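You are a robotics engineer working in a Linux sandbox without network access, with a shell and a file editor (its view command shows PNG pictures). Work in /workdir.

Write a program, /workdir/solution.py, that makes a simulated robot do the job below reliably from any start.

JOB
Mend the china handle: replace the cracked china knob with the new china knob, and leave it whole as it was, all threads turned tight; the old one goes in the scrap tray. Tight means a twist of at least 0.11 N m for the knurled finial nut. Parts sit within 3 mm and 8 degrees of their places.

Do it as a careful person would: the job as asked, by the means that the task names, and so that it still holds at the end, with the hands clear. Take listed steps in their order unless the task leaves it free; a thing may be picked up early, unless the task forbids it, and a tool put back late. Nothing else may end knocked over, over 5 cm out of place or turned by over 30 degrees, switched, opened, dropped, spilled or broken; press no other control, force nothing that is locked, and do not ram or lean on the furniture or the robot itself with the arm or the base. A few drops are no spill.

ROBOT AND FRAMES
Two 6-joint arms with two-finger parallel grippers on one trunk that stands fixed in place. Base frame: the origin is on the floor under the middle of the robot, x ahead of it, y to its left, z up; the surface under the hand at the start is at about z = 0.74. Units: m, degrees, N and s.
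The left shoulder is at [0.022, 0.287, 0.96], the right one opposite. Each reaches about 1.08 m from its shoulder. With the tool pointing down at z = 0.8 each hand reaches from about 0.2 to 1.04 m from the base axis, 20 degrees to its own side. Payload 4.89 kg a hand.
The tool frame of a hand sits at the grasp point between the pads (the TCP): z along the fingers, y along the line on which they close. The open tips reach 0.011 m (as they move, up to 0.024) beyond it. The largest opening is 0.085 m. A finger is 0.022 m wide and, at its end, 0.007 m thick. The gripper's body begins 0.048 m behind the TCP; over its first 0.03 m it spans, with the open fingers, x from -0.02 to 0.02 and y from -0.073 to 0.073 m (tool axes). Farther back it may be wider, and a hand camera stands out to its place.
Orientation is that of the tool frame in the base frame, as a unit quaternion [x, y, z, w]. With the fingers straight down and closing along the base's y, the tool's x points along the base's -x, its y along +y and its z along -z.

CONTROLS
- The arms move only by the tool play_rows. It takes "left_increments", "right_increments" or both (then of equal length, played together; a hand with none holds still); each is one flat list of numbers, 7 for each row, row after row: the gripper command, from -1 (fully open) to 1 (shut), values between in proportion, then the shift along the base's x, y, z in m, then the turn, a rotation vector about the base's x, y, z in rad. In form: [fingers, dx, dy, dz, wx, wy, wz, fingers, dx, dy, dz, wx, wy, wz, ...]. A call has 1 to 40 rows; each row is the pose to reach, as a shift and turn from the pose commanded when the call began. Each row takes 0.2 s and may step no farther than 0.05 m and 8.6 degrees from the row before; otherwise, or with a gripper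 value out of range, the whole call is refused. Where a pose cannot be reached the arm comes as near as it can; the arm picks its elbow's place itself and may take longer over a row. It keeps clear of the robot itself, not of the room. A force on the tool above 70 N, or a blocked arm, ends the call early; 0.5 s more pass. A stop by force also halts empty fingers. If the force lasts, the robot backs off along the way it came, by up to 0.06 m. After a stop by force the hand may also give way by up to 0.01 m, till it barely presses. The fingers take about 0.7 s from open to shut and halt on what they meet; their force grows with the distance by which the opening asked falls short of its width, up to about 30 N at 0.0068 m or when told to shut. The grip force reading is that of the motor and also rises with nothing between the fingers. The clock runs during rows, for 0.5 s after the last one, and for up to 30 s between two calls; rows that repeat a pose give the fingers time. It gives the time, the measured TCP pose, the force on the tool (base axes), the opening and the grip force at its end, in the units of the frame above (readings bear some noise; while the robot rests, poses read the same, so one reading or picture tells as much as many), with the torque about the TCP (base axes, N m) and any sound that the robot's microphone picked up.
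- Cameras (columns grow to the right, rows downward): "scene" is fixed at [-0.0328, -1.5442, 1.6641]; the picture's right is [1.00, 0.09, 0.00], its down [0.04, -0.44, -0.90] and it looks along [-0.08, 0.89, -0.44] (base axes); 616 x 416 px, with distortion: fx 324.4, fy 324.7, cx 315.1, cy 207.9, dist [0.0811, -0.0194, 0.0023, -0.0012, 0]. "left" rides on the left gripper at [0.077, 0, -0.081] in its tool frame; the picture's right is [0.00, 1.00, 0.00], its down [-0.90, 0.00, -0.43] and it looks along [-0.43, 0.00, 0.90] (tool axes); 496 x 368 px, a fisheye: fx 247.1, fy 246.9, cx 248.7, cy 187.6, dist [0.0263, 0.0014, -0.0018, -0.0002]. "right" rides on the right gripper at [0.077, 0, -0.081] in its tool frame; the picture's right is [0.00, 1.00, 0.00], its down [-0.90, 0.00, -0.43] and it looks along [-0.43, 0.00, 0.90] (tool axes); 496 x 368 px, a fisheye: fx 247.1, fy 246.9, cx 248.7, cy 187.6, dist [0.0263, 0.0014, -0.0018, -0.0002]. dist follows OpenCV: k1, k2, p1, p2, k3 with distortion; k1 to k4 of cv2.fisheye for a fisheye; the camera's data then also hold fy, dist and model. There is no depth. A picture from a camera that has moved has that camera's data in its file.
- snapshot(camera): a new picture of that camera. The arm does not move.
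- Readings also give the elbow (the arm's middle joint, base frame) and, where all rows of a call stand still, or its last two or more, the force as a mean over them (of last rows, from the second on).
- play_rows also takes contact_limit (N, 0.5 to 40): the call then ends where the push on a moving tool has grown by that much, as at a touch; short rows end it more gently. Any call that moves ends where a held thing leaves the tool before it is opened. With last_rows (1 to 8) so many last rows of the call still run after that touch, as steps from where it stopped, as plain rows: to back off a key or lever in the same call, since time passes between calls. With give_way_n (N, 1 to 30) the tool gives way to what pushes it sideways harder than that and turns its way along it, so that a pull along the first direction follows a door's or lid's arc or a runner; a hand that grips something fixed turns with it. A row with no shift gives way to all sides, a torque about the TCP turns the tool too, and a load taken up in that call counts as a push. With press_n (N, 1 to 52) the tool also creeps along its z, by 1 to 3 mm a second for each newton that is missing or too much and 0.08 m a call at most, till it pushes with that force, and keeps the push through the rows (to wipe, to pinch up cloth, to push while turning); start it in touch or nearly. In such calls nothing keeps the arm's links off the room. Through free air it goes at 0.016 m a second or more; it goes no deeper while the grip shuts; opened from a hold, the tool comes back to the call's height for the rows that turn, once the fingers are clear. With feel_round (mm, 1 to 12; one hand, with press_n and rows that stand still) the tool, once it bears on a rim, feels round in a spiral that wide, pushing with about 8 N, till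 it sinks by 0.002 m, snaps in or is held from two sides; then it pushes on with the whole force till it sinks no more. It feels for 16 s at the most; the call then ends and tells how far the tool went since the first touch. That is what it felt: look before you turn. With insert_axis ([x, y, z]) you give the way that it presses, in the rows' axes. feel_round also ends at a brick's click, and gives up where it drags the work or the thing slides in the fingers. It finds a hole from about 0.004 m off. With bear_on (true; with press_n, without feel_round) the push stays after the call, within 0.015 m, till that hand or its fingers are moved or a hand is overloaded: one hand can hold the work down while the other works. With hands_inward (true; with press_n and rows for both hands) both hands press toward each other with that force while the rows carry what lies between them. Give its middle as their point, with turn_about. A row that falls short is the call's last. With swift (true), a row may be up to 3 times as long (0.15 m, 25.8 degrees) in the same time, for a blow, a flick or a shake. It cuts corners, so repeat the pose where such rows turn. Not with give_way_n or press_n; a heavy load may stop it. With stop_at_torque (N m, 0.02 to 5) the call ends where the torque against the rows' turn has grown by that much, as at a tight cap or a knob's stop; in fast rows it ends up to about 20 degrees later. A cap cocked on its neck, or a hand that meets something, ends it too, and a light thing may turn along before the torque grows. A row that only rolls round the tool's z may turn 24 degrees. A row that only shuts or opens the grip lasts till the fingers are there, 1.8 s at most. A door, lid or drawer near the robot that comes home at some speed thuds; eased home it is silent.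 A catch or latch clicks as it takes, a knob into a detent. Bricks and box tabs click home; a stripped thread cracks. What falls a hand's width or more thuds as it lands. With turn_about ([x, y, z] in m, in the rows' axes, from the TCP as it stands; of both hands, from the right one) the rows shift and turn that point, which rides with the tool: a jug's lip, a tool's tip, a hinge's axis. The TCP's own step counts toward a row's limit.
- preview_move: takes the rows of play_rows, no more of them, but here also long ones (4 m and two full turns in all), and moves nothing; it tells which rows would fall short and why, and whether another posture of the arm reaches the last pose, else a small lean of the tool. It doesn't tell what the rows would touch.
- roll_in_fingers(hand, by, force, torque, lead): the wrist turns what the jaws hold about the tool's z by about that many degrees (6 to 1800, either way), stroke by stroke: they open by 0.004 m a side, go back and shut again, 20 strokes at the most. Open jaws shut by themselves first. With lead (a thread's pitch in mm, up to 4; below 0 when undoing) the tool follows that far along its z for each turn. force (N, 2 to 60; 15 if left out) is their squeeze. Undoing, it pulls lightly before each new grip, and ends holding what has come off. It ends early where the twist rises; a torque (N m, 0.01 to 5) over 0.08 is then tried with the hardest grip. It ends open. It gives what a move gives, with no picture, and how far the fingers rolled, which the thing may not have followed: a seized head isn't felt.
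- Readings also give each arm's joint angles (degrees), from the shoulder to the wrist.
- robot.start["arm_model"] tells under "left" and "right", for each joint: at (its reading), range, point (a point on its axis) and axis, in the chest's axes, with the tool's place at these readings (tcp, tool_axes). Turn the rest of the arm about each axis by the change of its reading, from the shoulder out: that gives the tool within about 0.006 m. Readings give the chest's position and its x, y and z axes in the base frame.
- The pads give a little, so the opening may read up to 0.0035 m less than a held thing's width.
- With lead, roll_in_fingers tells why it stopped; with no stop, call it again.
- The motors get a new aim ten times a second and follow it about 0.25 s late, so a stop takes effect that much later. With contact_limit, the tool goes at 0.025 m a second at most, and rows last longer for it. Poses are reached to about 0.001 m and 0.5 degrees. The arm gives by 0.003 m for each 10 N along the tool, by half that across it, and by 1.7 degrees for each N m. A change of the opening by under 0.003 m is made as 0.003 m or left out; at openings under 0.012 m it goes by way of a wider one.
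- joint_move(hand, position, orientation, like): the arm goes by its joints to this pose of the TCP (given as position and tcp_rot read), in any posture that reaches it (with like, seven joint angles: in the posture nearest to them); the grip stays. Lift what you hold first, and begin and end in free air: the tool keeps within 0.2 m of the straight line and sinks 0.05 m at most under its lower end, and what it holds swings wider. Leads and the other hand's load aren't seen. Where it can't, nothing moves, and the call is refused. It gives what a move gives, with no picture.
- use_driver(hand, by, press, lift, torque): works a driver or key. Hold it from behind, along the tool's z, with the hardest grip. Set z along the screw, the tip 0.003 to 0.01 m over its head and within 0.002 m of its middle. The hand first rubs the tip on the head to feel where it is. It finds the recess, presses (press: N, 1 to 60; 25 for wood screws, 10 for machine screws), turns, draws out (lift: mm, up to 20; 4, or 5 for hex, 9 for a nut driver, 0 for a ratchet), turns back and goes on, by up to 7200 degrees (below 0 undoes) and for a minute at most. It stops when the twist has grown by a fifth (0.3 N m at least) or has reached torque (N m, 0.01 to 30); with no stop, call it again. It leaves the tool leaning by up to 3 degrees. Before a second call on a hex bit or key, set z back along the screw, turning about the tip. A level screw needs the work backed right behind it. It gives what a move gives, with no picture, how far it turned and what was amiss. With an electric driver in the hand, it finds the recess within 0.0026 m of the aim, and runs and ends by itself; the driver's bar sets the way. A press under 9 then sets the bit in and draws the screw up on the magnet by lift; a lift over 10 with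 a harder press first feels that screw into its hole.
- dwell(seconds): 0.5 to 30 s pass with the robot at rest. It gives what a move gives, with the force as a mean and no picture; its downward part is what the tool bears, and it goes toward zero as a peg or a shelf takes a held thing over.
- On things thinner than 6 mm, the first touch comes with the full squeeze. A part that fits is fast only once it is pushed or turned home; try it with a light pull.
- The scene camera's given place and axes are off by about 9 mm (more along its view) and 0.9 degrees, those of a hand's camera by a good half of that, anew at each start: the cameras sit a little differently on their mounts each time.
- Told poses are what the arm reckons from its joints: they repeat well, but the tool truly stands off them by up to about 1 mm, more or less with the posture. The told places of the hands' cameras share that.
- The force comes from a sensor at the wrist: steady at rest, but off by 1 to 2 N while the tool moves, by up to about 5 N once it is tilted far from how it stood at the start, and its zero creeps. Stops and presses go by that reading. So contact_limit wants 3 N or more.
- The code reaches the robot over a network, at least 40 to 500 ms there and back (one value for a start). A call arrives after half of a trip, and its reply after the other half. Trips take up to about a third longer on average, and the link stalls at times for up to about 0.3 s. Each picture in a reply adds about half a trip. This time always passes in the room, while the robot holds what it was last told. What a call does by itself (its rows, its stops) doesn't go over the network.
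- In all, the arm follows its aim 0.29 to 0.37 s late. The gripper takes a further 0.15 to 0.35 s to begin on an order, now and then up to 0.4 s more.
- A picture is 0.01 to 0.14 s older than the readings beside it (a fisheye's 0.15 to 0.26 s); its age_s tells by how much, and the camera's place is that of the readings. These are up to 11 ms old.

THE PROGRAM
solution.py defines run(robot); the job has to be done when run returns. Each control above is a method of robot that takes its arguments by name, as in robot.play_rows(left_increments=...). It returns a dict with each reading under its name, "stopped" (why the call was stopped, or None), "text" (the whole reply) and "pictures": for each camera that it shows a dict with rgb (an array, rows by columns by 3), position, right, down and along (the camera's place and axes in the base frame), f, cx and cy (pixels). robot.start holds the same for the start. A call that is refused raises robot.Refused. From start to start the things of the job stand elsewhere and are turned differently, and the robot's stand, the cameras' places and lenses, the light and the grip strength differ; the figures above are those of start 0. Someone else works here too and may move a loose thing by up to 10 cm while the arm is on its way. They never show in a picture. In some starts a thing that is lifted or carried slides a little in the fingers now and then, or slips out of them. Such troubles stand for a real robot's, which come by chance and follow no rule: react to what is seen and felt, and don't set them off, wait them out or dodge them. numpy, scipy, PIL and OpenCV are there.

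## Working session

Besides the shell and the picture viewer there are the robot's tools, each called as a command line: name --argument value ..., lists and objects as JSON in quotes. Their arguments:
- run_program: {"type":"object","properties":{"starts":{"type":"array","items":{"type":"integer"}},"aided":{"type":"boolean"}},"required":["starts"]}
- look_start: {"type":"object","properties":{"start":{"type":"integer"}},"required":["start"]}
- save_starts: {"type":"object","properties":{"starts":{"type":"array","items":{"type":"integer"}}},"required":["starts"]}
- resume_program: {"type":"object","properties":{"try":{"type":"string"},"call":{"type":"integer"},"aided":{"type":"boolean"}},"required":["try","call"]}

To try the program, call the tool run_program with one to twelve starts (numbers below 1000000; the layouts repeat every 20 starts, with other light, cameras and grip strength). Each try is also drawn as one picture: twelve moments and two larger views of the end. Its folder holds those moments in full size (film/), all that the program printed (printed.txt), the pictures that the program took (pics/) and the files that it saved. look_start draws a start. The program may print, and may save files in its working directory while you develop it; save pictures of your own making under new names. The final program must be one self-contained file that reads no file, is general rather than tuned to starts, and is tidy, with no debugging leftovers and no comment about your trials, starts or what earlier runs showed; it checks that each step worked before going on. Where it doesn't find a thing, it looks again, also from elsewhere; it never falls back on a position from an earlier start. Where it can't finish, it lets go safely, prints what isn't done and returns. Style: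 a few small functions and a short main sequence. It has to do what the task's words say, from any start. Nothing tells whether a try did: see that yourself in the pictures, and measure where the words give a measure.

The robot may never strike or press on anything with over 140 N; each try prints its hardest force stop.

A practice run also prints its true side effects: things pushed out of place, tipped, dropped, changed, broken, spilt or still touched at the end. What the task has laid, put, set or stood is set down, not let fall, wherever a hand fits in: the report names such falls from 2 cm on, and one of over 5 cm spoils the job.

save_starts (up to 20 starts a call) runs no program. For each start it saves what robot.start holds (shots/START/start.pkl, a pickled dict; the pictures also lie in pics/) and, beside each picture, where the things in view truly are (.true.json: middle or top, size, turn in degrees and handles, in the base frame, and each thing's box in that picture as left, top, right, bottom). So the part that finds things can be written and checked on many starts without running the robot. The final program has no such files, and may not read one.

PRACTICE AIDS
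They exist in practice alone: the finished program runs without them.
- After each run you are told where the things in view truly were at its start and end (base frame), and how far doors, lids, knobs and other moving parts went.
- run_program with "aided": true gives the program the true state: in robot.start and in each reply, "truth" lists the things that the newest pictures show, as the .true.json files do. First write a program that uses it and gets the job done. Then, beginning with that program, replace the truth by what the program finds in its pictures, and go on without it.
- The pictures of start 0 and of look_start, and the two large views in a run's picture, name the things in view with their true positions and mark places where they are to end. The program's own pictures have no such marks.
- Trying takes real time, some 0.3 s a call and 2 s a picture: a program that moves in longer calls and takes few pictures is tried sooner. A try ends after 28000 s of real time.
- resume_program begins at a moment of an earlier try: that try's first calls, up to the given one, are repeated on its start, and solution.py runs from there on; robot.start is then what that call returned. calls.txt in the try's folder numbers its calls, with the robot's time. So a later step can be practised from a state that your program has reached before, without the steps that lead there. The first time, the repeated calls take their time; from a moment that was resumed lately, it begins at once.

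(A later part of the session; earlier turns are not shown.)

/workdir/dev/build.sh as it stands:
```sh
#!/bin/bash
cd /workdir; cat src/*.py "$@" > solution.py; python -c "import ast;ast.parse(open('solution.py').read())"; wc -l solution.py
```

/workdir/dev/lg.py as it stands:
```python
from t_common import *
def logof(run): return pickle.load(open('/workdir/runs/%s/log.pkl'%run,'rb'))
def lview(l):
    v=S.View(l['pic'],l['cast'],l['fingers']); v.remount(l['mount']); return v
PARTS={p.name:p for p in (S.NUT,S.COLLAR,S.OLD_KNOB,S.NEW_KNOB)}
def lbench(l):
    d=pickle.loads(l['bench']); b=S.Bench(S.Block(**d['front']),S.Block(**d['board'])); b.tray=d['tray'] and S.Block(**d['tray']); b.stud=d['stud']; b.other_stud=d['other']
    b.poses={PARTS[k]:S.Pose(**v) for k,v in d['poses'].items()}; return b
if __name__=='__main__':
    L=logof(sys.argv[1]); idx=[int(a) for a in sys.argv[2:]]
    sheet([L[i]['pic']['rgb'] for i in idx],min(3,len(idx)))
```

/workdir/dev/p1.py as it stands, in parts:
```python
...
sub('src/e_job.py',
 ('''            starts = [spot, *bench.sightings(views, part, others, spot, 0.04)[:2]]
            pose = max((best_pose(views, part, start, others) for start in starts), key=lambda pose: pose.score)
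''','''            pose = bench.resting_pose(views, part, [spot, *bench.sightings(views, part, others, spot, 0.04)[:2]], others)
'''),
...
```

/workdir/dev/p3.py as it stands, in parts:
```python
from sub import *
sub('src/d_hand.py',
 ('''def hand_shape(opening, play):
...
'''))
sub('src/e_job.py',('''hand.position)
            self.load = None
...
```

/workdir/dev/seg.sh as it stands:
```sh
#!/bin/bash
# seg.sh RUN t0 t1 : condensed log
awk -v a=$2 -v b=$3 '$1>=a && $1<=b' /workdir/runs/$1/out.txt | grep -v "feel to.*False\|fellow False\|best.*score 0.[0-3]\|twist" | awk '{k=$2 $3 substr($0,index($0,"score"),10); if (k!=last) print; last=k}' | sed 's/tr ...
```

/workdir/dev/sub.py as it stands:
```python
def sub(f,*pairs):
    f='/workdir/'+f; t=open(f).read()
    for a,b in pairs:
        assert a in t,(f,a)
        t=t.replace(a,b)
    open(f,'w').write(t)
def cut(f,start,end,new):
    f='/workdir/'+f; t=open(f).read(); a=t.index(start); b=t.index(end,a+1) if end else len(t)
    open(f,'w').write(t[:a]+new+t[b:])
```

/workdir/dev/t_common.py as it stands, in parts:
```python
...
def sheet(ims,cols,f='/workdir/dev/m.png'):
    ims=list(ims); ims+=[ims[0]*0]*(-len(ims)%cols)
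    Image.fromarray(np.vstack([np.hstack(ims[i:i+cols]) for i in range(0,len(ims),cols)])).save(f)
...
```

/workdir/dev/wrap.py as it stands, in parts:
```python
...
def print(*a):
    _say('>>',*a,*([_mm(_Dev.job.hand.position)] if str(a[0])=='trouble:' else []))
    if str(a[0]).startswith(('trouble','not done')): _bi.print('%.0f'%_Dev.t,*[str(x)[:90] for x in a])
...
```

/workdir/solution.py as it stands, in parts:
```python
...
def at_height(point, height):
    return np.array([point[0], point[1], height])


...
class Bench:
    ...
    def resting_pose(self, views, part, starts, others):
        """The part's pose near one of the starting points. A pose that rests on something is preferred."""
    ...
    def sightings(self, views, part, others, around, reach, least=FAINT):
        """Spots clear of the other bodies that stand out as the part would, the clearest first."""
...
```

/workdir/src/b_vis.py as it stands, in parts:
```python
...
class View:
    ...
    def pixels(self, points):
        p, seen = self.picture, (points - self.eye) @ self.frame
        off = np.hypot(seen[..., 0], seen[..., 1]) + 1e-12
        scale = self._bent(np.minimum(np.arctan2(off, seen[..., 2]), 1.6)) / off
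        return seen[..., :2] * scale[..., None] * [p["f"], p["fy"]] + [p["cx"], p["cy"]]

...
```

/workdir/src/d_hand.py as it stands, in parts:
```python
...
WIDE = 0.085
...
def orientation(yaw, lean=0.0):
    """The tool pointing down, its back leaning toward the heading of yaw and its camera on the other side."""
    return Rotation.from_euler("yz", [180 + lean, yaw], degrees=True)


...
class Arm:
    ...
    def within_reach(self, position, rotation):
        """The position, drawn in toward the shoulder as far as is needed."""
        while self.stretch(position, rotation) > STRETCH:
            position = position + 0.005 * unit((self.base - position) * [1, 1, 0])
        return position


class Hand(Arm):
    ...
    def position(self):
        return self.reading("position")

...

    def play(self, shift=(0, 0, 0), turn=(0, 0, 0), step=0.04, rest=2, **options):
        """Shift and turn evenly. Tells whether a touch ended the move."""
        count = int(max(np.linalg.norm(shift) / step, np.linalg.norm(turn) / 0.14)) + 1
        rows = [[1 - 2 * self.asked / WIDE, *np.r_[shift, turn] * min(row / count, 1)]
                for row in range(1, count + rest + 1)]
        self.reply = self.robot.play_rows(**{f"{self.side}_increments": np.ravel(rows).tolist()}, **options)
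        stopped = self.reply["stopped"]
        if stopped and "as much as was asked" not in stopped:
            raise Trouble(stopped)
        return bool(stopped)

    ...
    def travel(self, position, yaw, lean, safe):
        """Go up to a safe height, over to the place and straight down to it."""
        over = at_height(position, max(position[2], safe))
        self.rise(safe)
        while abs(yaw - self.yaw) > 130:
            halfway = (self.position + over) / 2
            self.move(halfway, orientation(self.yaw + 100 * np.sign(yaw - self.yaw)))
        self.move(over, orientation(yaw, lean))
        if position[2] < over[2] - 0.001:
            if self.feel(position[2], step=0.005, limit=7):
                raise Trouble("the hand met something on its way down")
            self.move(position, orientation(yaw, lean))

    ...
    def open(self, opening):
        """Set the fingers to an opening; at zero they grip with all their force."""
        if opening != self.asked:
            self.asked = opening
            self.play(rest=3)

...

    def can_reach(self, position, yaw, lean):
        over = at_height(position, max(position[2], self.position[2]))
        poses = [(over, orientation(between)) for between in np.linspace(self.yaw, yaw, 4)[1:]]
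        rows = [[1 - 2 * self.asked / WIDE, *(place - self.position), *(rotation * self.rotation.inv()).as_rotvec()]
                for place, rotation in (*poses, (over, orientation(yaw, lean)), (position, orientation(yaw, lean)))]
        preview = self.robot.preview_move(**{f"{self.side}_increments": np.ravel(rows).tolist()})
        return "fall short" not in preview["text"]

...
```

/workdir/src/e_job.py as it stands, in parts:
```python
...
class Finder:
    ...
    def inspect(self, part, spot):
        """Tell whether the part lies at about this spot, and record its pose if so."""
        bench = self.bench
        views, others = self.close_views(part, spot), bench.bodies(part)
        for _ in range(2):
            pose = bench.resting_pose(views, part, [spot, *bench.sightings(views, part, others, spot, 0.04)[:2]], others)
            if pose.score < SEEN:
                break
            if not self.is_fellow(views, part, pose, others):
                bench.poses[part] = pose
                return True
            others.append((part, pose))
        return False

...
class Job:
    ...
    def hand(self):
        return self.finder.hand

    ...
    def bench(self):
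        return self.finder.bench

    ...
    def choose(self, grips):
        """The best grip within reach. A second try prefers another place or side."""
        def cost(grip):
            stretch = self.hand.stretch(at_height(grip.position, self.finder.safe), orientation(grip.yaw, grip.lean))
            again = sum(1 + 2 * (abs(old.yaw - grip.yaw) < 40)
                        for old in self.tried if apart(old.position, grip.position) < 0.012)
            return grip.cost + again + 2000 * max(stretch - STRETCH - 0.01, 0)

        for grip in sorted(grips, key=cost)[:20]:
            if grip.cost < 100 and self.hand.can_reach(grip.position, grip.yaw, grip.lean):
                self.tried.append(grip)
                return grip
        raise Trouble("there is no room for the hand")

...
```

run_program --starts '[56,57,58,59,60,61,62,63,64,65,66,67]' --aided true

```text
start 56: the program ran to its end; ended at 1102 s after 340 calls; force stops 0; side effects: none; picture: runs/032_start56/film.png
truly, at the start (base frame, m): china knob middle [0.477, -0.113, 0.762], turned -64.0 degrees; brass collar middle [0.56, 0.03, 0.888], turned -90.0 degrees; knurled finial nut middle [0.56, 0.03, 0.901], turned -90.0 degrees; cracked china knob middle [0.56, 0.03, 0.87], turned -90.0 degrees; scrap tray top [0.611, -0.115, 0.753], turned -145.0 degrees; scrap tray middle [0.611, -0.115, 0.76], turned -145.0 degrees; painted drawer middle [0.56, 0.085, 0.829], turned -90.0 degrees; drawer work board middle [0.58, 0.05, 0.759], turned -90.0 degrees
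truly, at the end (base frame, m): china knob middle [0.56, 0.031, 0.87], turned -79.0 degrees; brass collar middle [0.56, 0.03, 0.888], turned -115.0 degrees; knurled finial nut middle [0.56, 0.031, 0.901], turned 74.0 degrees; cracked china knob middle [0.612, -0.114, 0.766], turned -117.0 degrees; scrap tray top [0.611, -0.115, 0.753], turned -145.0 degrees; scrap tray middle [0.611, -0.115, 0.76], turned -145.0 degrees; painted drawer middle [0.56, 0.086, 0.829], turned -90.0 degrees; drawer knob leaflet middle [0.834, -0.028, 0.873], turned -87.0 degrees; drawer work board middle [0.58, 0.05, 0.759], turned -90.0 degrees
316 trouble: TEST DROP nut at [0.54 0.08 0.96]
381 trouble: TEST DROP collar at [0.58 0.07 0.96]
448 trouble: TEST DROP cracked knob at [ 0.61 -0.04  0.98]

start 57: the program ran to its end; ended at 1738 s after 599 calls; force stops 0; side effects: none; picture: runs/032_start57/film.png
truly, at the start (base frame, m): china knob middle [0.537, -0.1, 0.762], turned -77.0 degrees; brass collar middle [0.56, 0.03, 0.888], turned -90.0 degrees; knurled finial nut middle [0.56, 0.03, 0.901], turned -90.0 degrees; cracked china knob middle [0.56, 0.03, 0.87], turned -90.0 degrees; scrap tray top [0.63, -0.15, 0.753], turned -90.0 degrees; painted drawer middle [0.56, 0.085, 0.829], turned -90.0 degrees; drawer work board middle [0.58, 0.05, 0.759], turned -90.0 degrees; scrap tray middle [0.63, -0.15, 0.76], turned -90.0 degrees; drawer knob leaflet middle [0.856, 0.027, 0.873], turned -91.0 degrees
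truly, at the end (base frame, m): china knob middle [0.56, 0.03, 0.87], turned -108.0 degrees; brass collar middle [0.559, 0.03, 0.888], turned -54.0 degrees; knurled finial nut middle [0.559, 0.03, 0.901], turned -120.0 degrees; cracked china knob middle [0.629, -0.149, 0.766], turned 144.0 degrees; scrap tray top [0.63, -0.15, 0.753], turned -90.0 degrees; scrap tray middle [0.63, -0.15, 0.76], turned -90.0 degrees; painted drawer middle [0.559, 0.085, 0.829], turned -90.0 degrees; drawer work board middle [0.58, 0.05, 0.759], turned -90.0 degrees; drawer knob leaflet middle [0.856, 0.027, 0.873], turned -91.0 degrees
358 trouble: the knob clings to the collar
457 trouble: TEST DROP cracked knob at [ 0.63 -0.15  0.96]
554 trouble: stopped in row 5 (right hand): the held thing left the tool; the commanded pose is now the
730 trouble: TEST DROP new knob at [0.56 0.03 0.96]
819 trouble: TEST DROP new knob at [ 0.47 -0.14  0.96]

start 58: the program ran to its end; ended at 1031 s after 357 calls; force stops 0; side effects: none; picture: runs/032_start58/film.png
truly, at the start (base frame, m): china knob middle [0.592, -0.114, 0.762], turned -94.0 degrees; brass collar middle [0.61, 0.08, 0.888], turned -90.0 degrees; knurled finial nut middle [0.61, 0.08, 0.901], turned -90.0 degrees; cracked china knob middle [0.61, 0.08, 0.87], turned -90.0 degrees; scrap tray top [0.68, -0.1, 0.753], turned -90.0 degrees; painted drawer middle [0.61, 0.135, 0.829], turned -90.0 degrees; drawer knob leaflet middle [0.882, 0.156, 0.873], turned -92.0 degrees; scrap tray middle [0.68, -0.1, 0.76], turned -90.0 degrees; drawer work board middle [0.63, 0.1, 0.759], turned -90.0 degrees
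truly, at the end (base frame, m): china knob middle [0.61, 0.081, 0.87], turned -95.0 degrees; brass collar middle [0.61, 0.081, 0.888], turned 137.0 degrees; knurled finial nut middle [0.61, 0.081, 0.901], turned 64.0 degrees; cracked china knob middle [0.679, -0.099, 0.766], turned 144.0 degrees; scrap tray top [0.68, -0.1, 0.753], turned -90.0 degrees; scrap tray middle [0.68, -0.1, 0.76], turned -90.0 degrees; painted drawer middle [0.61, 0.136, 0.829], turned -90.0 degrees; drawer work board middle [0.63, 0.1, 0.759], turned -90.0 degrees; drawer knob leaflet middle [0.882, 0.156, 0.873], turned -92.0 degrees
337 trouble: TEST DROP collar at [0.61 0.08 0.96]
423 trouble: TEST DROP cracked knob at [0.65 0.02 0.97]
476 trouble: TEST DROP cracked knob at [0.63 0.06 0.96]

start 59: the program ran to its end; ended at 1153 s after 362 calls; force stops 0; side effects: knob worn was dropped, not set down; picture: runs/032_start59/film.png
truly, at the start (base frame, m): china knob middle [0.542, -0.068, 0.759], turned -97.0 degrees; brass collar middle [0.66, 0.08, 0.888], turned -90.0 degrees; knurled finial nut middle [0.66, 0.08, 0.901], turned -90.0 degrees; cracked china knob middle [0.66, 0.08, 0.87], turned -90.0 degrees; scrap tray top [0.705, -0.074, 0.753], turned 71.0 degrees; painted drawer middle [0.66, 0.135, 0.829], turned -90.0 degrees; scrap tray middle [0.705, -0.074, 0.76], turned 71.0 degrees; drawer work board middle [0.68, 0.1, 0.759], turned -90.0 degrees
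truly, at the end (base frame, m): china knob middle [0.659, 0.081, 0.87], turned 39.0 degrees; brass collar middle [0.659, 0.081, 0.888], turned -147.0 degrees; knurled finial nut middle [0.66, 0.08, 0.901], turned 64.0 degrees; cracked china knob middle [0.689, -0.05, 0.766], turned 170.0 degrees; scrap tray top [0.702, -0.072, 0.753], turned 73.0 degrees; scrap tray middle [0.702, -0.072, 0.76], turned 73.0 degrees; painted drawer middle [0.66, 0.135, 0.829], turned -90.0 degrees; drawer work board middle [0.68, 0.1, 0.759], turned -90.0 degrees; drawer knob leaflet middle [0.947, 0.047, 0.873], turned -96.0 degrees
389 trouble: TEST DROP collar at [0.68 0.13 0.96]
457 trouble: TEST DROP cracked knob at [ 0.73 -0.07  0.98]
527 trouble: TEST DROP new knob at [ 0.52 -0.07  0.96]

start 60: the program ran to its end; ended at 1321 s after 439 calls; force stops 0; side effects: knob worn was dropped, not set down; picture: runs/032_start60/film.png
truly, at the start (base frame, m): china knob middle [0.54, -0.149, 0.762], turned 58.0 degrees; brass collar middle [0.61, -0.02, 0.888], turned -90.0 degrees; knurled finial nut middle [0.61, -0.02, 0.901], turned -90.0 degrees; cracked china knob middle [0.61, -0.02, 0.87], turned -90.0 degrees; scrap tray top [0.544, -0.25, 0.753], turned 86.0 degrees; painted drawer middle [0.61, 0.035, 0.829], turned -90.0 degrees; scrap tray middle [0.544, -0.25, 0.76], turned 86.0 degrees
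truly, at the end (base frame, m): china knob middle [0.61, -0.02, 0.87], turned -19.0 degrees; brass collar middle [0.61, -0.02, 0.888], turned 46.0 degrees; knurled finial nut middle [0.61, -0.02, 0.901], turned 55.0 degrees; cracked china knob middle [0.555, -0.249, 0.766], turned -170.0 degrees; scrap tray top [0.544, -0.25, 0.753], turned 86.0 degrees; scrap tray middle [0.544, -0.25, 0.76], turned 86.0 degrees; painted drawer middle [0.61, 0.035, 0.829], turned -90.0 degrees; drawer work board middle [0.63, 0.0, 0.759], turned -90.0 degrees; drawer knob leaflet middle [0.903, -0.017, 0.873], turned -84.0 degrees
355 trouble: the knob clings to the collar
401 trouble: TEST DROP collar at [0.59 0.02 0.96]
466 trouble: TEST DROP cracked knob at [ 0.6  -0.21  0.99]
574 trouble: TEST DROP cracked knob at [ 0.55 -0.25  0.96]
808 trouble: stopped in row 4 (right hand): the held thing left the tool; the commanded pose is now the

start 61: the program ran to its end; ended at 1075 s after 317 calls; force stops 0; side effects: knob worn was dropped, not set down; picture: runs/032_start61/film.png
truly, at the start (base frame, m): china knob middle [0.603, -0.001, 0.756], turned 152.0 degrees; brass collar middle [0.71, 0.18, 0.888], turned -90.0 degrees; knurled finial nut middle [0.71, 0.18, 0.901], turned -90.0 degrees; cracked china knob middle [0.71, 0.18, 0.87], turned -90.0 degrees; scrap tray top [0.722, 0.038, 0.753], turned -175.0 degrees; painted drawer middle [0.71, 0.235, 0.829], turned -90.0 degrees; scrap tray middle [0.722, 0.038, 0.76], turned -175.0 degrees
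truly, at the end (base frame, m): china knob middle [0.71, 0.181, 0.87], turned 115.0 degrees; brass collar middle [0.709, 0.181, 0.888], turned 89.0 degrees; knurled finial nut middle [0.71, 0.181, 0.901], turned 71.0 degrees; cracked china knob middle [0.691, 0.038, 0.766], turned -159.0 degrees; scrap tray top [0.719, 0.038, 0.753], turned -175.0 degrees; scrap tray middle [0.719, 0.038, 0.76], turned -175.0 degrees; painted drawer middle [0.71, 0.236, 0.829], turned -90.0 degrees; drawer work board middle [0.73, 0.2, 0.759], turned -90.0 degrees; drawer knob leaflet middle [0.981, 0.228, 0.873], turned -95.0 degrees
427 trouble: TEST DROP cracked knob at [0.76 0.04 0.98]

start 62: the program ran to its end; ended at 1024 s after 339 calls; force stops 0; side effects: knob worn was dropped, not set down; picture: runs/032_start62/film.png
truly, at the start (base frame, m): china knob middle [0.627, -0.081, 0.762], turned 60.0 degrees; brass collar middle [0.66, 0.08, 0.888], turned -90.0 degrees; knurled finial nut middle [0.66, 0.08, 0.901], turned -90.0 degrees; cracked china knob middle [0.66, 0.08, 0.87], turned -90.0 degrees; scrap tray top [0.73, -0.1, 0.753], turned -90.0 degrees; painted drawer middle [0.66, 0.135, 0.829], turned -90.0 degrees; drawer work board middle [0.68, 0.1, 0.759], turned -90.0 degrees
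truly, at the end (base frame, m): china knob middle [0.66, 0.081, 0.87], turned 73.0 degrees; brass collar middle [0.66, 0.081, 0.888], turned 86.0 degrees; knurled finial nut middle [0.66, 0.081, 0.901], turned 61.0 degrees; cracked china knob middle [0.754, -0.112, 0.768], turned 161.0 degrees; scrap tray top [0.73, -0.102, 0.753], turned -89.0 degrees; scrap tray middle [0.73, -0.102, 0.76], turned -89.0 degrees; painted drawer middle [0.66, 0.136, 0.829], turned -90.0 degrees; drawer work board middle [0.68, 0.101, 0.759], turned -90.0 degrees; drawer knob leaflet middle [0.946, 0.162, 0.873], turned -88.0 degrees
307 trouble: TEST DROP nut at [0.64 0.14 0.96]
415 trouble: TEST DROP cracked knob at [ 0.75 -0.05  0.99]
517 trouble: TEST DROP cracked knob at [ 0.74 -0.09  0.99]

start 63: the program ran to its end; ended at 1137 s after 371 calls; force stops 0; side effects: knob worn was dropped, not set down; picture: runs/032_start63/film.png
truly, at the start (base frame, m): china knob middle [0.445, -0.02, 0.753], turned 125.0 degrees; brass collar middle [0.56, 0.18, 0.888], turned -90.0 degrees; knurled finial nut middle [0.56, 0.18, 0.901], turned -90.0 degrees; cracked china knob middle [0.56, 0.18, 0.87], turned -90.0 degrees; scrap tray top [0.573, -0.02, 0.753], turned 70.0 degrees; scrap tray middle [0.573, -0.02, 0.76], turned 70.0 degrees; painted drawer middle [0.56, 0.235, 0.829], turned -90.0 degrees; drawer knob leaflet middle [0.822, 0.084, 0.873], turned -90.0 degrees; drawer work board middle [0.58, 0.2, 0.759], turned -90.0 degrees
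truly, at the end (base frame, m): china knob middle [0.559, 0.179, 0.87], turned 168.0 degrees; brass collar middle [0.559, 0.179, 0.888], turned -85.0 degrees; knurled finial nut middle [0.559, 0.179, 0.901], turned 65.0 degrees; cracked china knob middle [0.593, -0.019, 0.766], turned -141.0 degrees; scrap tray top [0.573, -0.02, 0.753], turned 70.0 degrees; scrap tray middle [0.573, -0.02, 0.76], turned 70.0 degrees; drawer knob leaflet middle [0.822, 0.084, 0.873], turned -90.0 degrees; painted drawer middle [0.559, 0.234, 0.829], turned -90.0 degrees; drawer work board middle [0.58, 0.2, 0.759], turned -90.0 degrees
352 trouble: TEST DROP collar at [0.54 0.23 0.96]
417 trouble: TEST DROP cracked knob at [ 0.57 -0.02  0.96]
486 trouble: TEST DROP new knob at [0.52 0.12 0.96]

start 64: the program ran to its end; ended at 925 s after 293 calls; force stops 0; side effects: none; picture: runs/032_start64/film.png
truly, at the start (base frame, m): china knob middle [0.64, -0.005, 0.762], turned -86.0 degrees; brass collar middle [0.56, 0.03, 0.888], turned -90.0 degrees; knurled finial nut middle [0.56, 0.03, 0.901], turned -90.0 degrees; cracked china knob middle [0.56, 0.03, 0.87], turned -90.0 degrees; scrap tray top [0.611, -0.118, 0.753], turned 95.0 degrees; scrap tray middle [0.611, -0.118, 0.76], turned 95.0 degrees; painted drawer middle [0.56, 0.085, 0.829], turned -90.0 degrees; drawer work board middle [0.58, 0.05, 0.759], turned -90.0 degrees
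truly, at the end (base frame, m): china knob middle [0.56, 0.03, 0.87], turned -85.0 degrees; brass collar middle [0.56, 0.03, 0.888], turned -81.0 degrees; knurled finial nut middle [0.56, 0.029, 0.901], turned 56.0 degrees; cracked china knob middle [0.611, -0.118, 0.766], turned -135.0 degrees; scrap tray top [0.611, -0.118, 0.753], turned 95.0 degrees; scrap tray middle [0.611, -0.118, 0.76], turned 95.0 degrees; painted drawer middle [0.56, 0.084, 0.829], turned -90.0 degrees; drawer work board middle [0.58, 0.05, 0.759], turned -90.0 degrees; drawer knob leaflet middle [0.857, 0.066, 0.873], turned -88.0 degrees
361 trouble: TEST DROP collar at [0.54 0.08 0.96]

start 65: the program ran to its end; ended at 4374 s after 2019 calls; force stops 0; side effects: knob new is still touched; picture: runs/032_start65/film.png
truly, at the start (base frame, m): china knob middle [0.497, -0.101, 0.753], turned -59.0 degrees; brass collar middle [0.61, 0.08, 0.888], turned -90.0 degrees; knurled finial nut middle [0.61, 0.08, 0.901], turned -90.0 degrees; cracked china knob middle [0.61, 0.08, 0.87], turned -90.0 degrees; scrap tray top [0.622, -0.13, 0.753], turned -125.0 degrees; painted drawer middle [0.61, 0.135, 0.829], turned -90.0 degrees; scrap tray middle [0.622, -0.13, 0.76], turned -125.0 degrees; drawer work board middle [0.63, 0.1, 0.759], turned -90.0 degrees
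truly, at the end (base frame, m): china knob middle [0.106, -0.082, 0.153], turned 4.0 degrees; brass collar middle [0.588, 0.136, 0.858], turned -180.0 degrees; knurled finial nut middle [0.634, 0.135, 0.863], turned -18.0 degrees; cracked china knob middle [0.622, -0.129, 0.766], turned -165.0 degrees; scrap tray top [0.622, -0.13, 0.753], turned -125.0 degrees; painted drawer middle [0.61, 0.135, 0.829], turned -90.0 degrees; drawer work board middle [0.63, 0.1, 0.759], turned -90.0 degrees; drawer knob leaflet middle [0.888, 0.088, 0.873], turned -89.0 degrees; scrap tray middle [0.622, -0.13, 0.76], turned -125.0 degrees
492 trouble: stopped in row 5 (right hand): the held thing left the tool; the commanded pose is now the
562 trouble: TEST DROP new knob at [ 0.47 -0.07  0.96]
1235 trouble: the new knob is nowhere to be seen
1874 trouble: the new knob is nowhere to be seen
2508 trouble: the new knob is nowhere to be seen
3141 trouble: the new knob is nowhere to be seen
3709 trouble: the new knob is nowhere to be seen
4370 trouble: the new knob is nowhere to be seen
4374 not done: fit the new knob
4374 not done: fit the collar
4374 not done: screw the nut on
4374 not done: turn the nut tight
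4374 not done: see that the cracked knob still lies in the tray

start 66: the program ran to its end; ended at 873 s after 357 calls; force stops 0; side effects: knob worn was dropped, not set down; picture: runs/032_start66/film.png
truly, at the start (base frame, m): china knob middle [0.689, -0.117, 0.762], turned 45.0 degrees; brass collar middle [0.71, 0.03, 0.888], turned -90.0 degrees; knurled finial nut middle [0.71, 0.03, 0.901], turned -90.0 degrees; cracked china knob middle [0.71, 0.03, 0.87], turned -90.0 degrees; scrap tray top [0.78, -0.15, 0.753], turned -90.0 degrees; painted drawer middle [0.71, 0.085, 0.829], turned -90.0 degrees; drawer work board middle [0.73, 0.05, 0.759], turned -90.0 degrees; scrap tray middle [0.78, -0.15, 0.76], turned -90.0 degrees
truly, at the end (base frame, m): china knob middle [0.689, -0.117, 0.762], turned 45.0 degrees; brass collar middle [0.687, 0.084, 0.858], turned 180.0 degrees; knurled finial nut middle [0.733, 0.085, 0.863], turned -18.0 degrees; cracked china knob middle [0.884, 0.057, 0.755], turned 56.0 degrees; scrap tray top [0.78, -0.152, 0.753], turned -90.0 degrees; painted drawer middle [0.71, 0.084, 0.829], turned -90.0 degrees; drawer knob leaflet middle [1.01, -0.022, 0.873], turned -87.0 degrees; drawer work board middle [0.73, 0.05, 0.759], turned -90.0 degrees; scrap tray middle [0.78, -0.152, 0.76], turned -90.0 degrees
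433 trouble: TEST DROP cracked knob at [ 0.83 -0.15  0.99]
515 trouble: there is no room for the hand
572 trouble: there is no room for the hand
629 trouble: there is no room for the hand
686 trouble: there is no room for the hand
742 trouble: there is no room for the hand
799 trouble: there is no room for the hand
855 trouble: there is no room for the hand
873 not done: lay the cracked knob in the scrap tray
873 not done: fit the new knob
873 not done: fit the collar
873 not done: screw the nut on
873 not done: turn the nut tight
873 not done: see that the cracked knob still lies in the tray

start 67: the program ran to its end; ended at 1130 s after 385 calls; force stops 0; side effects: none; picture: runs/032_start67/film.png
truly, at the start (base frame, m): china knob middle [0.614, -0.045, 0.762], turned -139.0 degrees; brass collar middle [0.66, 0.18, 0.888], turned -90.0 degrees; knurled finial nut middle [0.66, 0.18, 0.901], turned -90.0 degrees; cracked china knob middle [0.66, 0.18, 0.87], turned -90.0 degrees; scrap tray top [0.73, 0.0, 0.753], turned -90.0 degrees; painted drawer middle [0.66, 0.235, 0.829], turned -90.0 degrees; drawer work board middle [0.68, 0.2, 0.759], turned -90.0 degrees
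truly, at the end (base frame, m): china knob middle [0.66, 0.18, 0.87], turned -140.0 degrees; brass collar middle [0.66, 0.18, 0.888], turned -137.0 degrees; knurled finial nut middle [0.66, 0.18, 0.901], turned 110.0 degrees; cracked china knob middle [0.73, -0.001, 0.766], turned -82.0 degrees; scrap tray top [0.73, 0.0, 0.753], turned -90.0 degrees; scrap tray middle [0.73, 0.0, 0.76], turned -90.0 degrees; drawer knob leaflet middle [0.919, 0.122, 0.873], turned -88.0 degrees; painted drawer middle [0.66, 0.235, 0.829], turned -90.0 degrees; drawer work board middle [0.68, 0.2, 0.759], turned -90.0 degrees
309 trouble: TEST DROP nut at [0.67 0.21 0.96]
360 trouble: TEST DROP collar at [0.66 0.18 0.96]
443 trouble: TEST DROP cracked knob at [0.74 0.06 0.98]
```

```bash
cd /workdir && grep -h -A12 "trouble: stopped\|slipped" runs/02[289]_*/out.txt runs/03*/out.txt | grep "trouble: stopped\|slipped\|best.*score 0.[6-9]" | grep -A1 "trouble" | grep -v "^--" | sed 's/the held thing.*measured one//; s/ERR.*true/true/' | cut -c1-140 | head -70; dev/seg.sh 032_start66 433 520 200 | tail -8
```

```text
 471.4 #136 >> trouble: stopped in row 4 (right hand):  [639.0, -5.0, 922.9]
 512.8 #152 best [23, 24] new knob at [656.0, 7.5, 766.2] tilt 49 head 29 score 0.76 true tilt 50
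 504.2 #146 >> trouble: stopped in row 5 (left hand):  [509.3, 162.4, 964.1]
 537.5 #159 best [18, 19] collar at [487.8, 169.6, 744.8] tilt 0 head 101 score 0.75 true tilt 0
 513.6 #144 >> trouble: stopped in row 4 (left hand):  [595.7, -0.5, 921.5]
 530.9 #149 >> trouble: the new knob slipped out of the fingers [567.4, 42.0, 796.0]
 597.9 #173 best [27, 28] new knob at [497.5, -47.5, 757.6] tilt 51 head -67 score 0.85 true tilt 50
 509.9 #164 >> trouble: stopped in row 5 (right hand):  [627.4, -81.3, 930.5]
 541.2 #176 best [28, 29] new knob at [627.3, -78.3, 766.0] tilt 1 head -138 score 0.76 true tilt 0
 520.2 #165 >> trouble: stopped in row 7 (left hand):  [496.9, -101.5, 964.2]
 582.1 #189 best [31, 32] new knob at [382.7, 4.8, 747.7] tilt 179 head 1 score 0.73 true tilt 180
 518.8 #155 >> trouble: stopped in row 4 (left hand):  [505.5, -59.2, 919.8]
 554.8 #169 best [27, 28] cracked knob at [509.6, -30.0, 756.8] tilt 52 head -27 score 0.78 true tilt 50
 583.6 #181 >> trouble: stopped in row 5 (left hand):  [512.7, -31.3, 928.8]
 600.1 #186 >> trouble: the cracked knob slipped out of the fingers [495.3, 19.3, 795.0]
 637.1 #200 best [31, 32] cracked knob at [529.1, -3.4, 747.1] tilt 179 head 86 score 0.75 true tilt 180
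 321.8 #66 >> trouble: stopped in row 3 (right hand):  [559.1, 30.5, 963.2]
 343.9 #75 best [17, 18] nut at [559.2, 30.3, 903.7] tilt 0 head -85 score 0.91 true tilt 0
 576.0 #188 >> trouble: stopped in row 31 (right hand):  [551.4, 128.3, 814.1]
 609.9 #200 best [33, 34] nut at [556.6, 128.6, 747.0] tilt 0 head 125 score 0.97 true tilt 0
 642.4 #214 >> trouble: stopped in row 14 (right hand):  [645.7, 106.8, 964.1]
 668.5 #227 best [36, 37] nut at [636.6, 109.1, 756.7] tilt 0 head -89 score 0.93 true tilt 0
 541.0 #168 >> trouble: stopped in row 7 (right hand):  [677.0, -100.4, 963.3]
 746.1 #258 best [47, 48] cracked knob at [668.6, -329.2, 756.7] tilt 52 head -121 score 0.81 true tilt 50
1119.1 #407 >> trouble: stopped in row 7 (left hand):  [435.0, 209.6, 962.8]
1189.4 #432 best [62, 63] nut at [304.9, 265.3, 745.7] tilt 0 head 165 score 0.91 true tilt 0
 554.4 #168 >> trouble: stopped in row 5 (right hand):  [637.3, -20.5, 929.9]
 594.2 #186 best [35, 36] cracked knob at [658.8, 18.3, 766.5] tilt 52 head -4 score 0.81 true tilt 50
 807.8 #287 >> trouble: stopped in row 4 (right hand):  [634.1, 35.2, 964.1]
 838.5 #301 best [50, 51] nut at [640.4, 55.4, 861.3] tilt 88 head 37 score 0.96 true tilt 90
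 492.2 #148 >> trouble: stopped in row 5 (right hand):  [496.0, -101.8, 947.8]
 526.5 #162 best [28, 29] new knob at [470.6, -97.8, 757.0] tilt 50 head -144 score 0.83 true tilt 50
 515.1 #146 right hand would fall short: row 1, 2, 3, 4, 5 (row 1: joint 3 at its end (1 is at the shoulder); short by 0.027 m and 27.0 degrees; another posture of the arm reaches the last pose)
 515.1 #147 right hand would fall short: row 1, 2, 3, 4, 5 (row 1: joint 3 at its end (1 is at the shoulder); short by 0.021 m and 24.0 degrees; another posture of the arm reaches the last pose)
 515.1 #148 right hand would fall short: row 1, 2, 3, 4, 5 (row 1: joint 3 at its end (1 is at the shoulder); short by 0.022 m and 24.0 degrees; another posture of the arm reaches the last pose)
 515.1 #149 right hand would fall short: row 1, 2, 3, 4, 5 (row 1: joint 3 at its end (1 is at the shoulder); short by 0.026 m and 27.0 degrees; another posture of the arm reaches the last pose)
 515.1 #150 right hand would fall short: row 1, 2, 3, 4, 5 (row 1: joint 3 at its end (1 is at the shoulder); short by 0.028 m and 31.0 degrees; another posture of the arm reaches the last pose)
 515.1 #151 right hand would fall short: row 1, 2, 3 (row 1: joint 3 at its end (1 is at the shoulder); short by 0.022 m and 12.0 degrees; another posture of the arm reaches the last pose)
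 515.1 #152 right hand would fall short: row 1, 2, 3 (row 1: joint 3 at its end (1 is at the shoulder); short by 0.022 m and 12.0 degrees; another posture of the arm reaches the last pose)
 515.1 #152 >> trouble: there is no room for the hand [827.2, 29.7, 819.9]
```

```bash
cd /workdir/dev && grep -H "best.*collar.*score 0.[7-9].*true tilt 1[78]" ../runs/03*/out.txt | cut -c1-170 | awk -F: '!s[$1]++' | head -5; cat > t_col.py <<'E'
from lg import *
import re,os
ims={0:[],180:[]}
for d in sorted(glob.glob('/workdir/runs/03*_*')):
    L=None; got=set()
    for line in open(d+'/out.txt'):
        m=re.search(r'best \[(\d+), (\d+)\] collar at \[(.*?)\].*score 0.[7-9].*true tilt (0|180)$',line)
        if m and float(m.group(3).split(',')[2])<870 and m.group(4) not in got and len(ims[int(m.group(4))])<5:
            got.add(m.group(4)); L=L or logof(os.path.basename(d)); l=L[int(m.group(2))]; v=lview(l)
            c=v.pixels(np.array(l['truth']['brass collar']['centre'])).round().astype(int)
            ims[int(m.group(4))].append(cv2.resize(l['pic']['rgb'][c[1]-28:c[1]+28,c[0]-28:c[0]+28],(280,280),interpolation=cv2.INTER_CUBIC))
print({k:len(v) for k,v in ims.items()})
n=min(map(len,ims.values())); sheet(ims[0][:n]+ims[180][:n],n)
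E
python3 t_col.py
```

```text
../runs/030_start44/out.txt: 886.8 #272 best [45, 46] collar at [485.3, 44.8, 753.9] tilt 0 head -170 score 0.73 ERR [-0.7, 1.8, 0.9] true tilt 180
../runs/031_start53/out.txt:1086.8 #372 best [52, 53] collar at [613.9, 162.9, 858.2] tilt 0 head 77 score 0.85 ERR [0.9, -0.1, 0.2] true tilt 180
{0: 5, 180: 2}
```

View /workdir/dev/m.png

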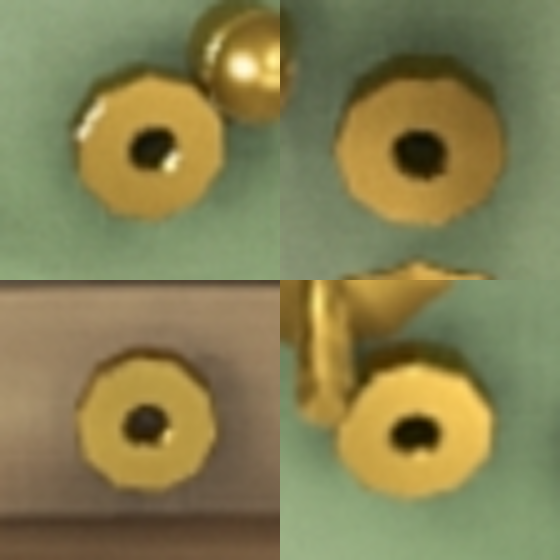

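```bash
cd /workdir/dev && cat > p4.py <<'E'
from sub import *
sub('src/d_hand.py',
 ('''            halfway = (self.position + over) / 2
''','''            halfway = self.within_reach((self.position + over) / 2, orientation(0))
'''),
 ('''    def can_reach(self, position, yaw, lean):
        over = at_height(position, max(position[2], self.position[2]))
        poses = [(over, orientation(between)) for between in np.linspace(self.yaw, yaw, 4)[1:]]
        rows = [[1 - 2 * self.asked / WIDE, *(place - self.position), *(rotation * self.rotation.inv()).as_rotvec()]
                for place, rotation in (*poses, (over, orientation(yaw, lean)), (position, orientation(yaw, lean)))]
''','''    def can_travel(self, position, yaw, lean, safe):
        over = at_height(position, max(position[2], safe))
        near = self.within_reach(over, orientation(0))
        poses = [(near, orientation(between)) for between in np.linspace(self.yaw, yaw, 4)[1:]]
        poses += [(over, orientation(yaw, lean)), (position, orientation(yaw, lean))]
        rows = [self.row(place - self.position, (rotation * self.rotation.inv()).as_rotvec())
                for place, rotation in poses]
'''),
 ('''        rows = [[1 - 2 * self.asked / WIDE, *np.r_[shift, turn] * min(row / count, 1)]
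                for row in range(1, count + rest + 1)]
''','''        shares = np.minimum(np.arange(1, count + rest + 1) / count, 1)
        rows = [self.row(share * np.array(shift), share * np.array(turn)) for share in shares]
'''),
 ('''    def play(self''','''    def row(self, shift, turn):
        return [1 - 2 * self.asked / WIDE, *shift, *turn]

    def play(self'''))
sub('src/e_job.py',('self.hand.can_reach(grip.position, grip.yaw, grip.lean)','self.hand.can_travel(grip.position, grip.yaw, grip.lean, self.finder.safe)'),
 ('''            pose = bench.resting_pose(views, part, [spot, *bench.sightings(views, part, others, spot, 0.04)[:2]], others)
''','''            starts = [spot, *bench.sightings(views, part, others, spot, 0.04)[:2]]
            pose = bench.resting_pose(views, part, starts, others)
'''))
E
python3 p4.py; cd ..; dev/build.sh; awk 'length>120{print FILENAME": "FNR": "length}' solution.py; python3 - <<'E'
import ast,re,collections
src=open('/workdir/solution.py').read(); t=ast.parse(src)
names=collections.Counter(re.findall(r'[A-Za-z_]\w*',src))
for n in ast.walk(t):
    if isinstance(n,(ast.FunctionDef,ast.ClassDef)) and names[n.name]<2: print('unused def',n.name)
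    if isinstance(n,ast.FunctionDef):
        st={x.id for x in ast.walk(n) if isinstance(x,ast.Name) and isinstance(x.ctx,ast.Store)}|{a.arg for a in n.args.args}
        ld={x.id for x in ast.walk(n) if isinstance(x,ast.Name) and isinstance(x.ctx,ast.Load)}
        if st-ld-{'_','self'}: print('unused var',n.name,st-ld)
        if n.end_lineno-n.lineno>24: print('long',n.name,n.end_lineno-n.lineno)
for n in t.body:
    if isinstance(n,ast.Assign):
        for x in ast.walk(n.targets[0]):
            if isinstance(x,ast.Name) and names[x.id]<2: print('unused const',x.id)
E
wc -l solution.py
```

```text
1193 solution.py
long edges 31
long align 34
long grips_on 27
unused def run
unused var shift {'point'}
1193 solution.py
```

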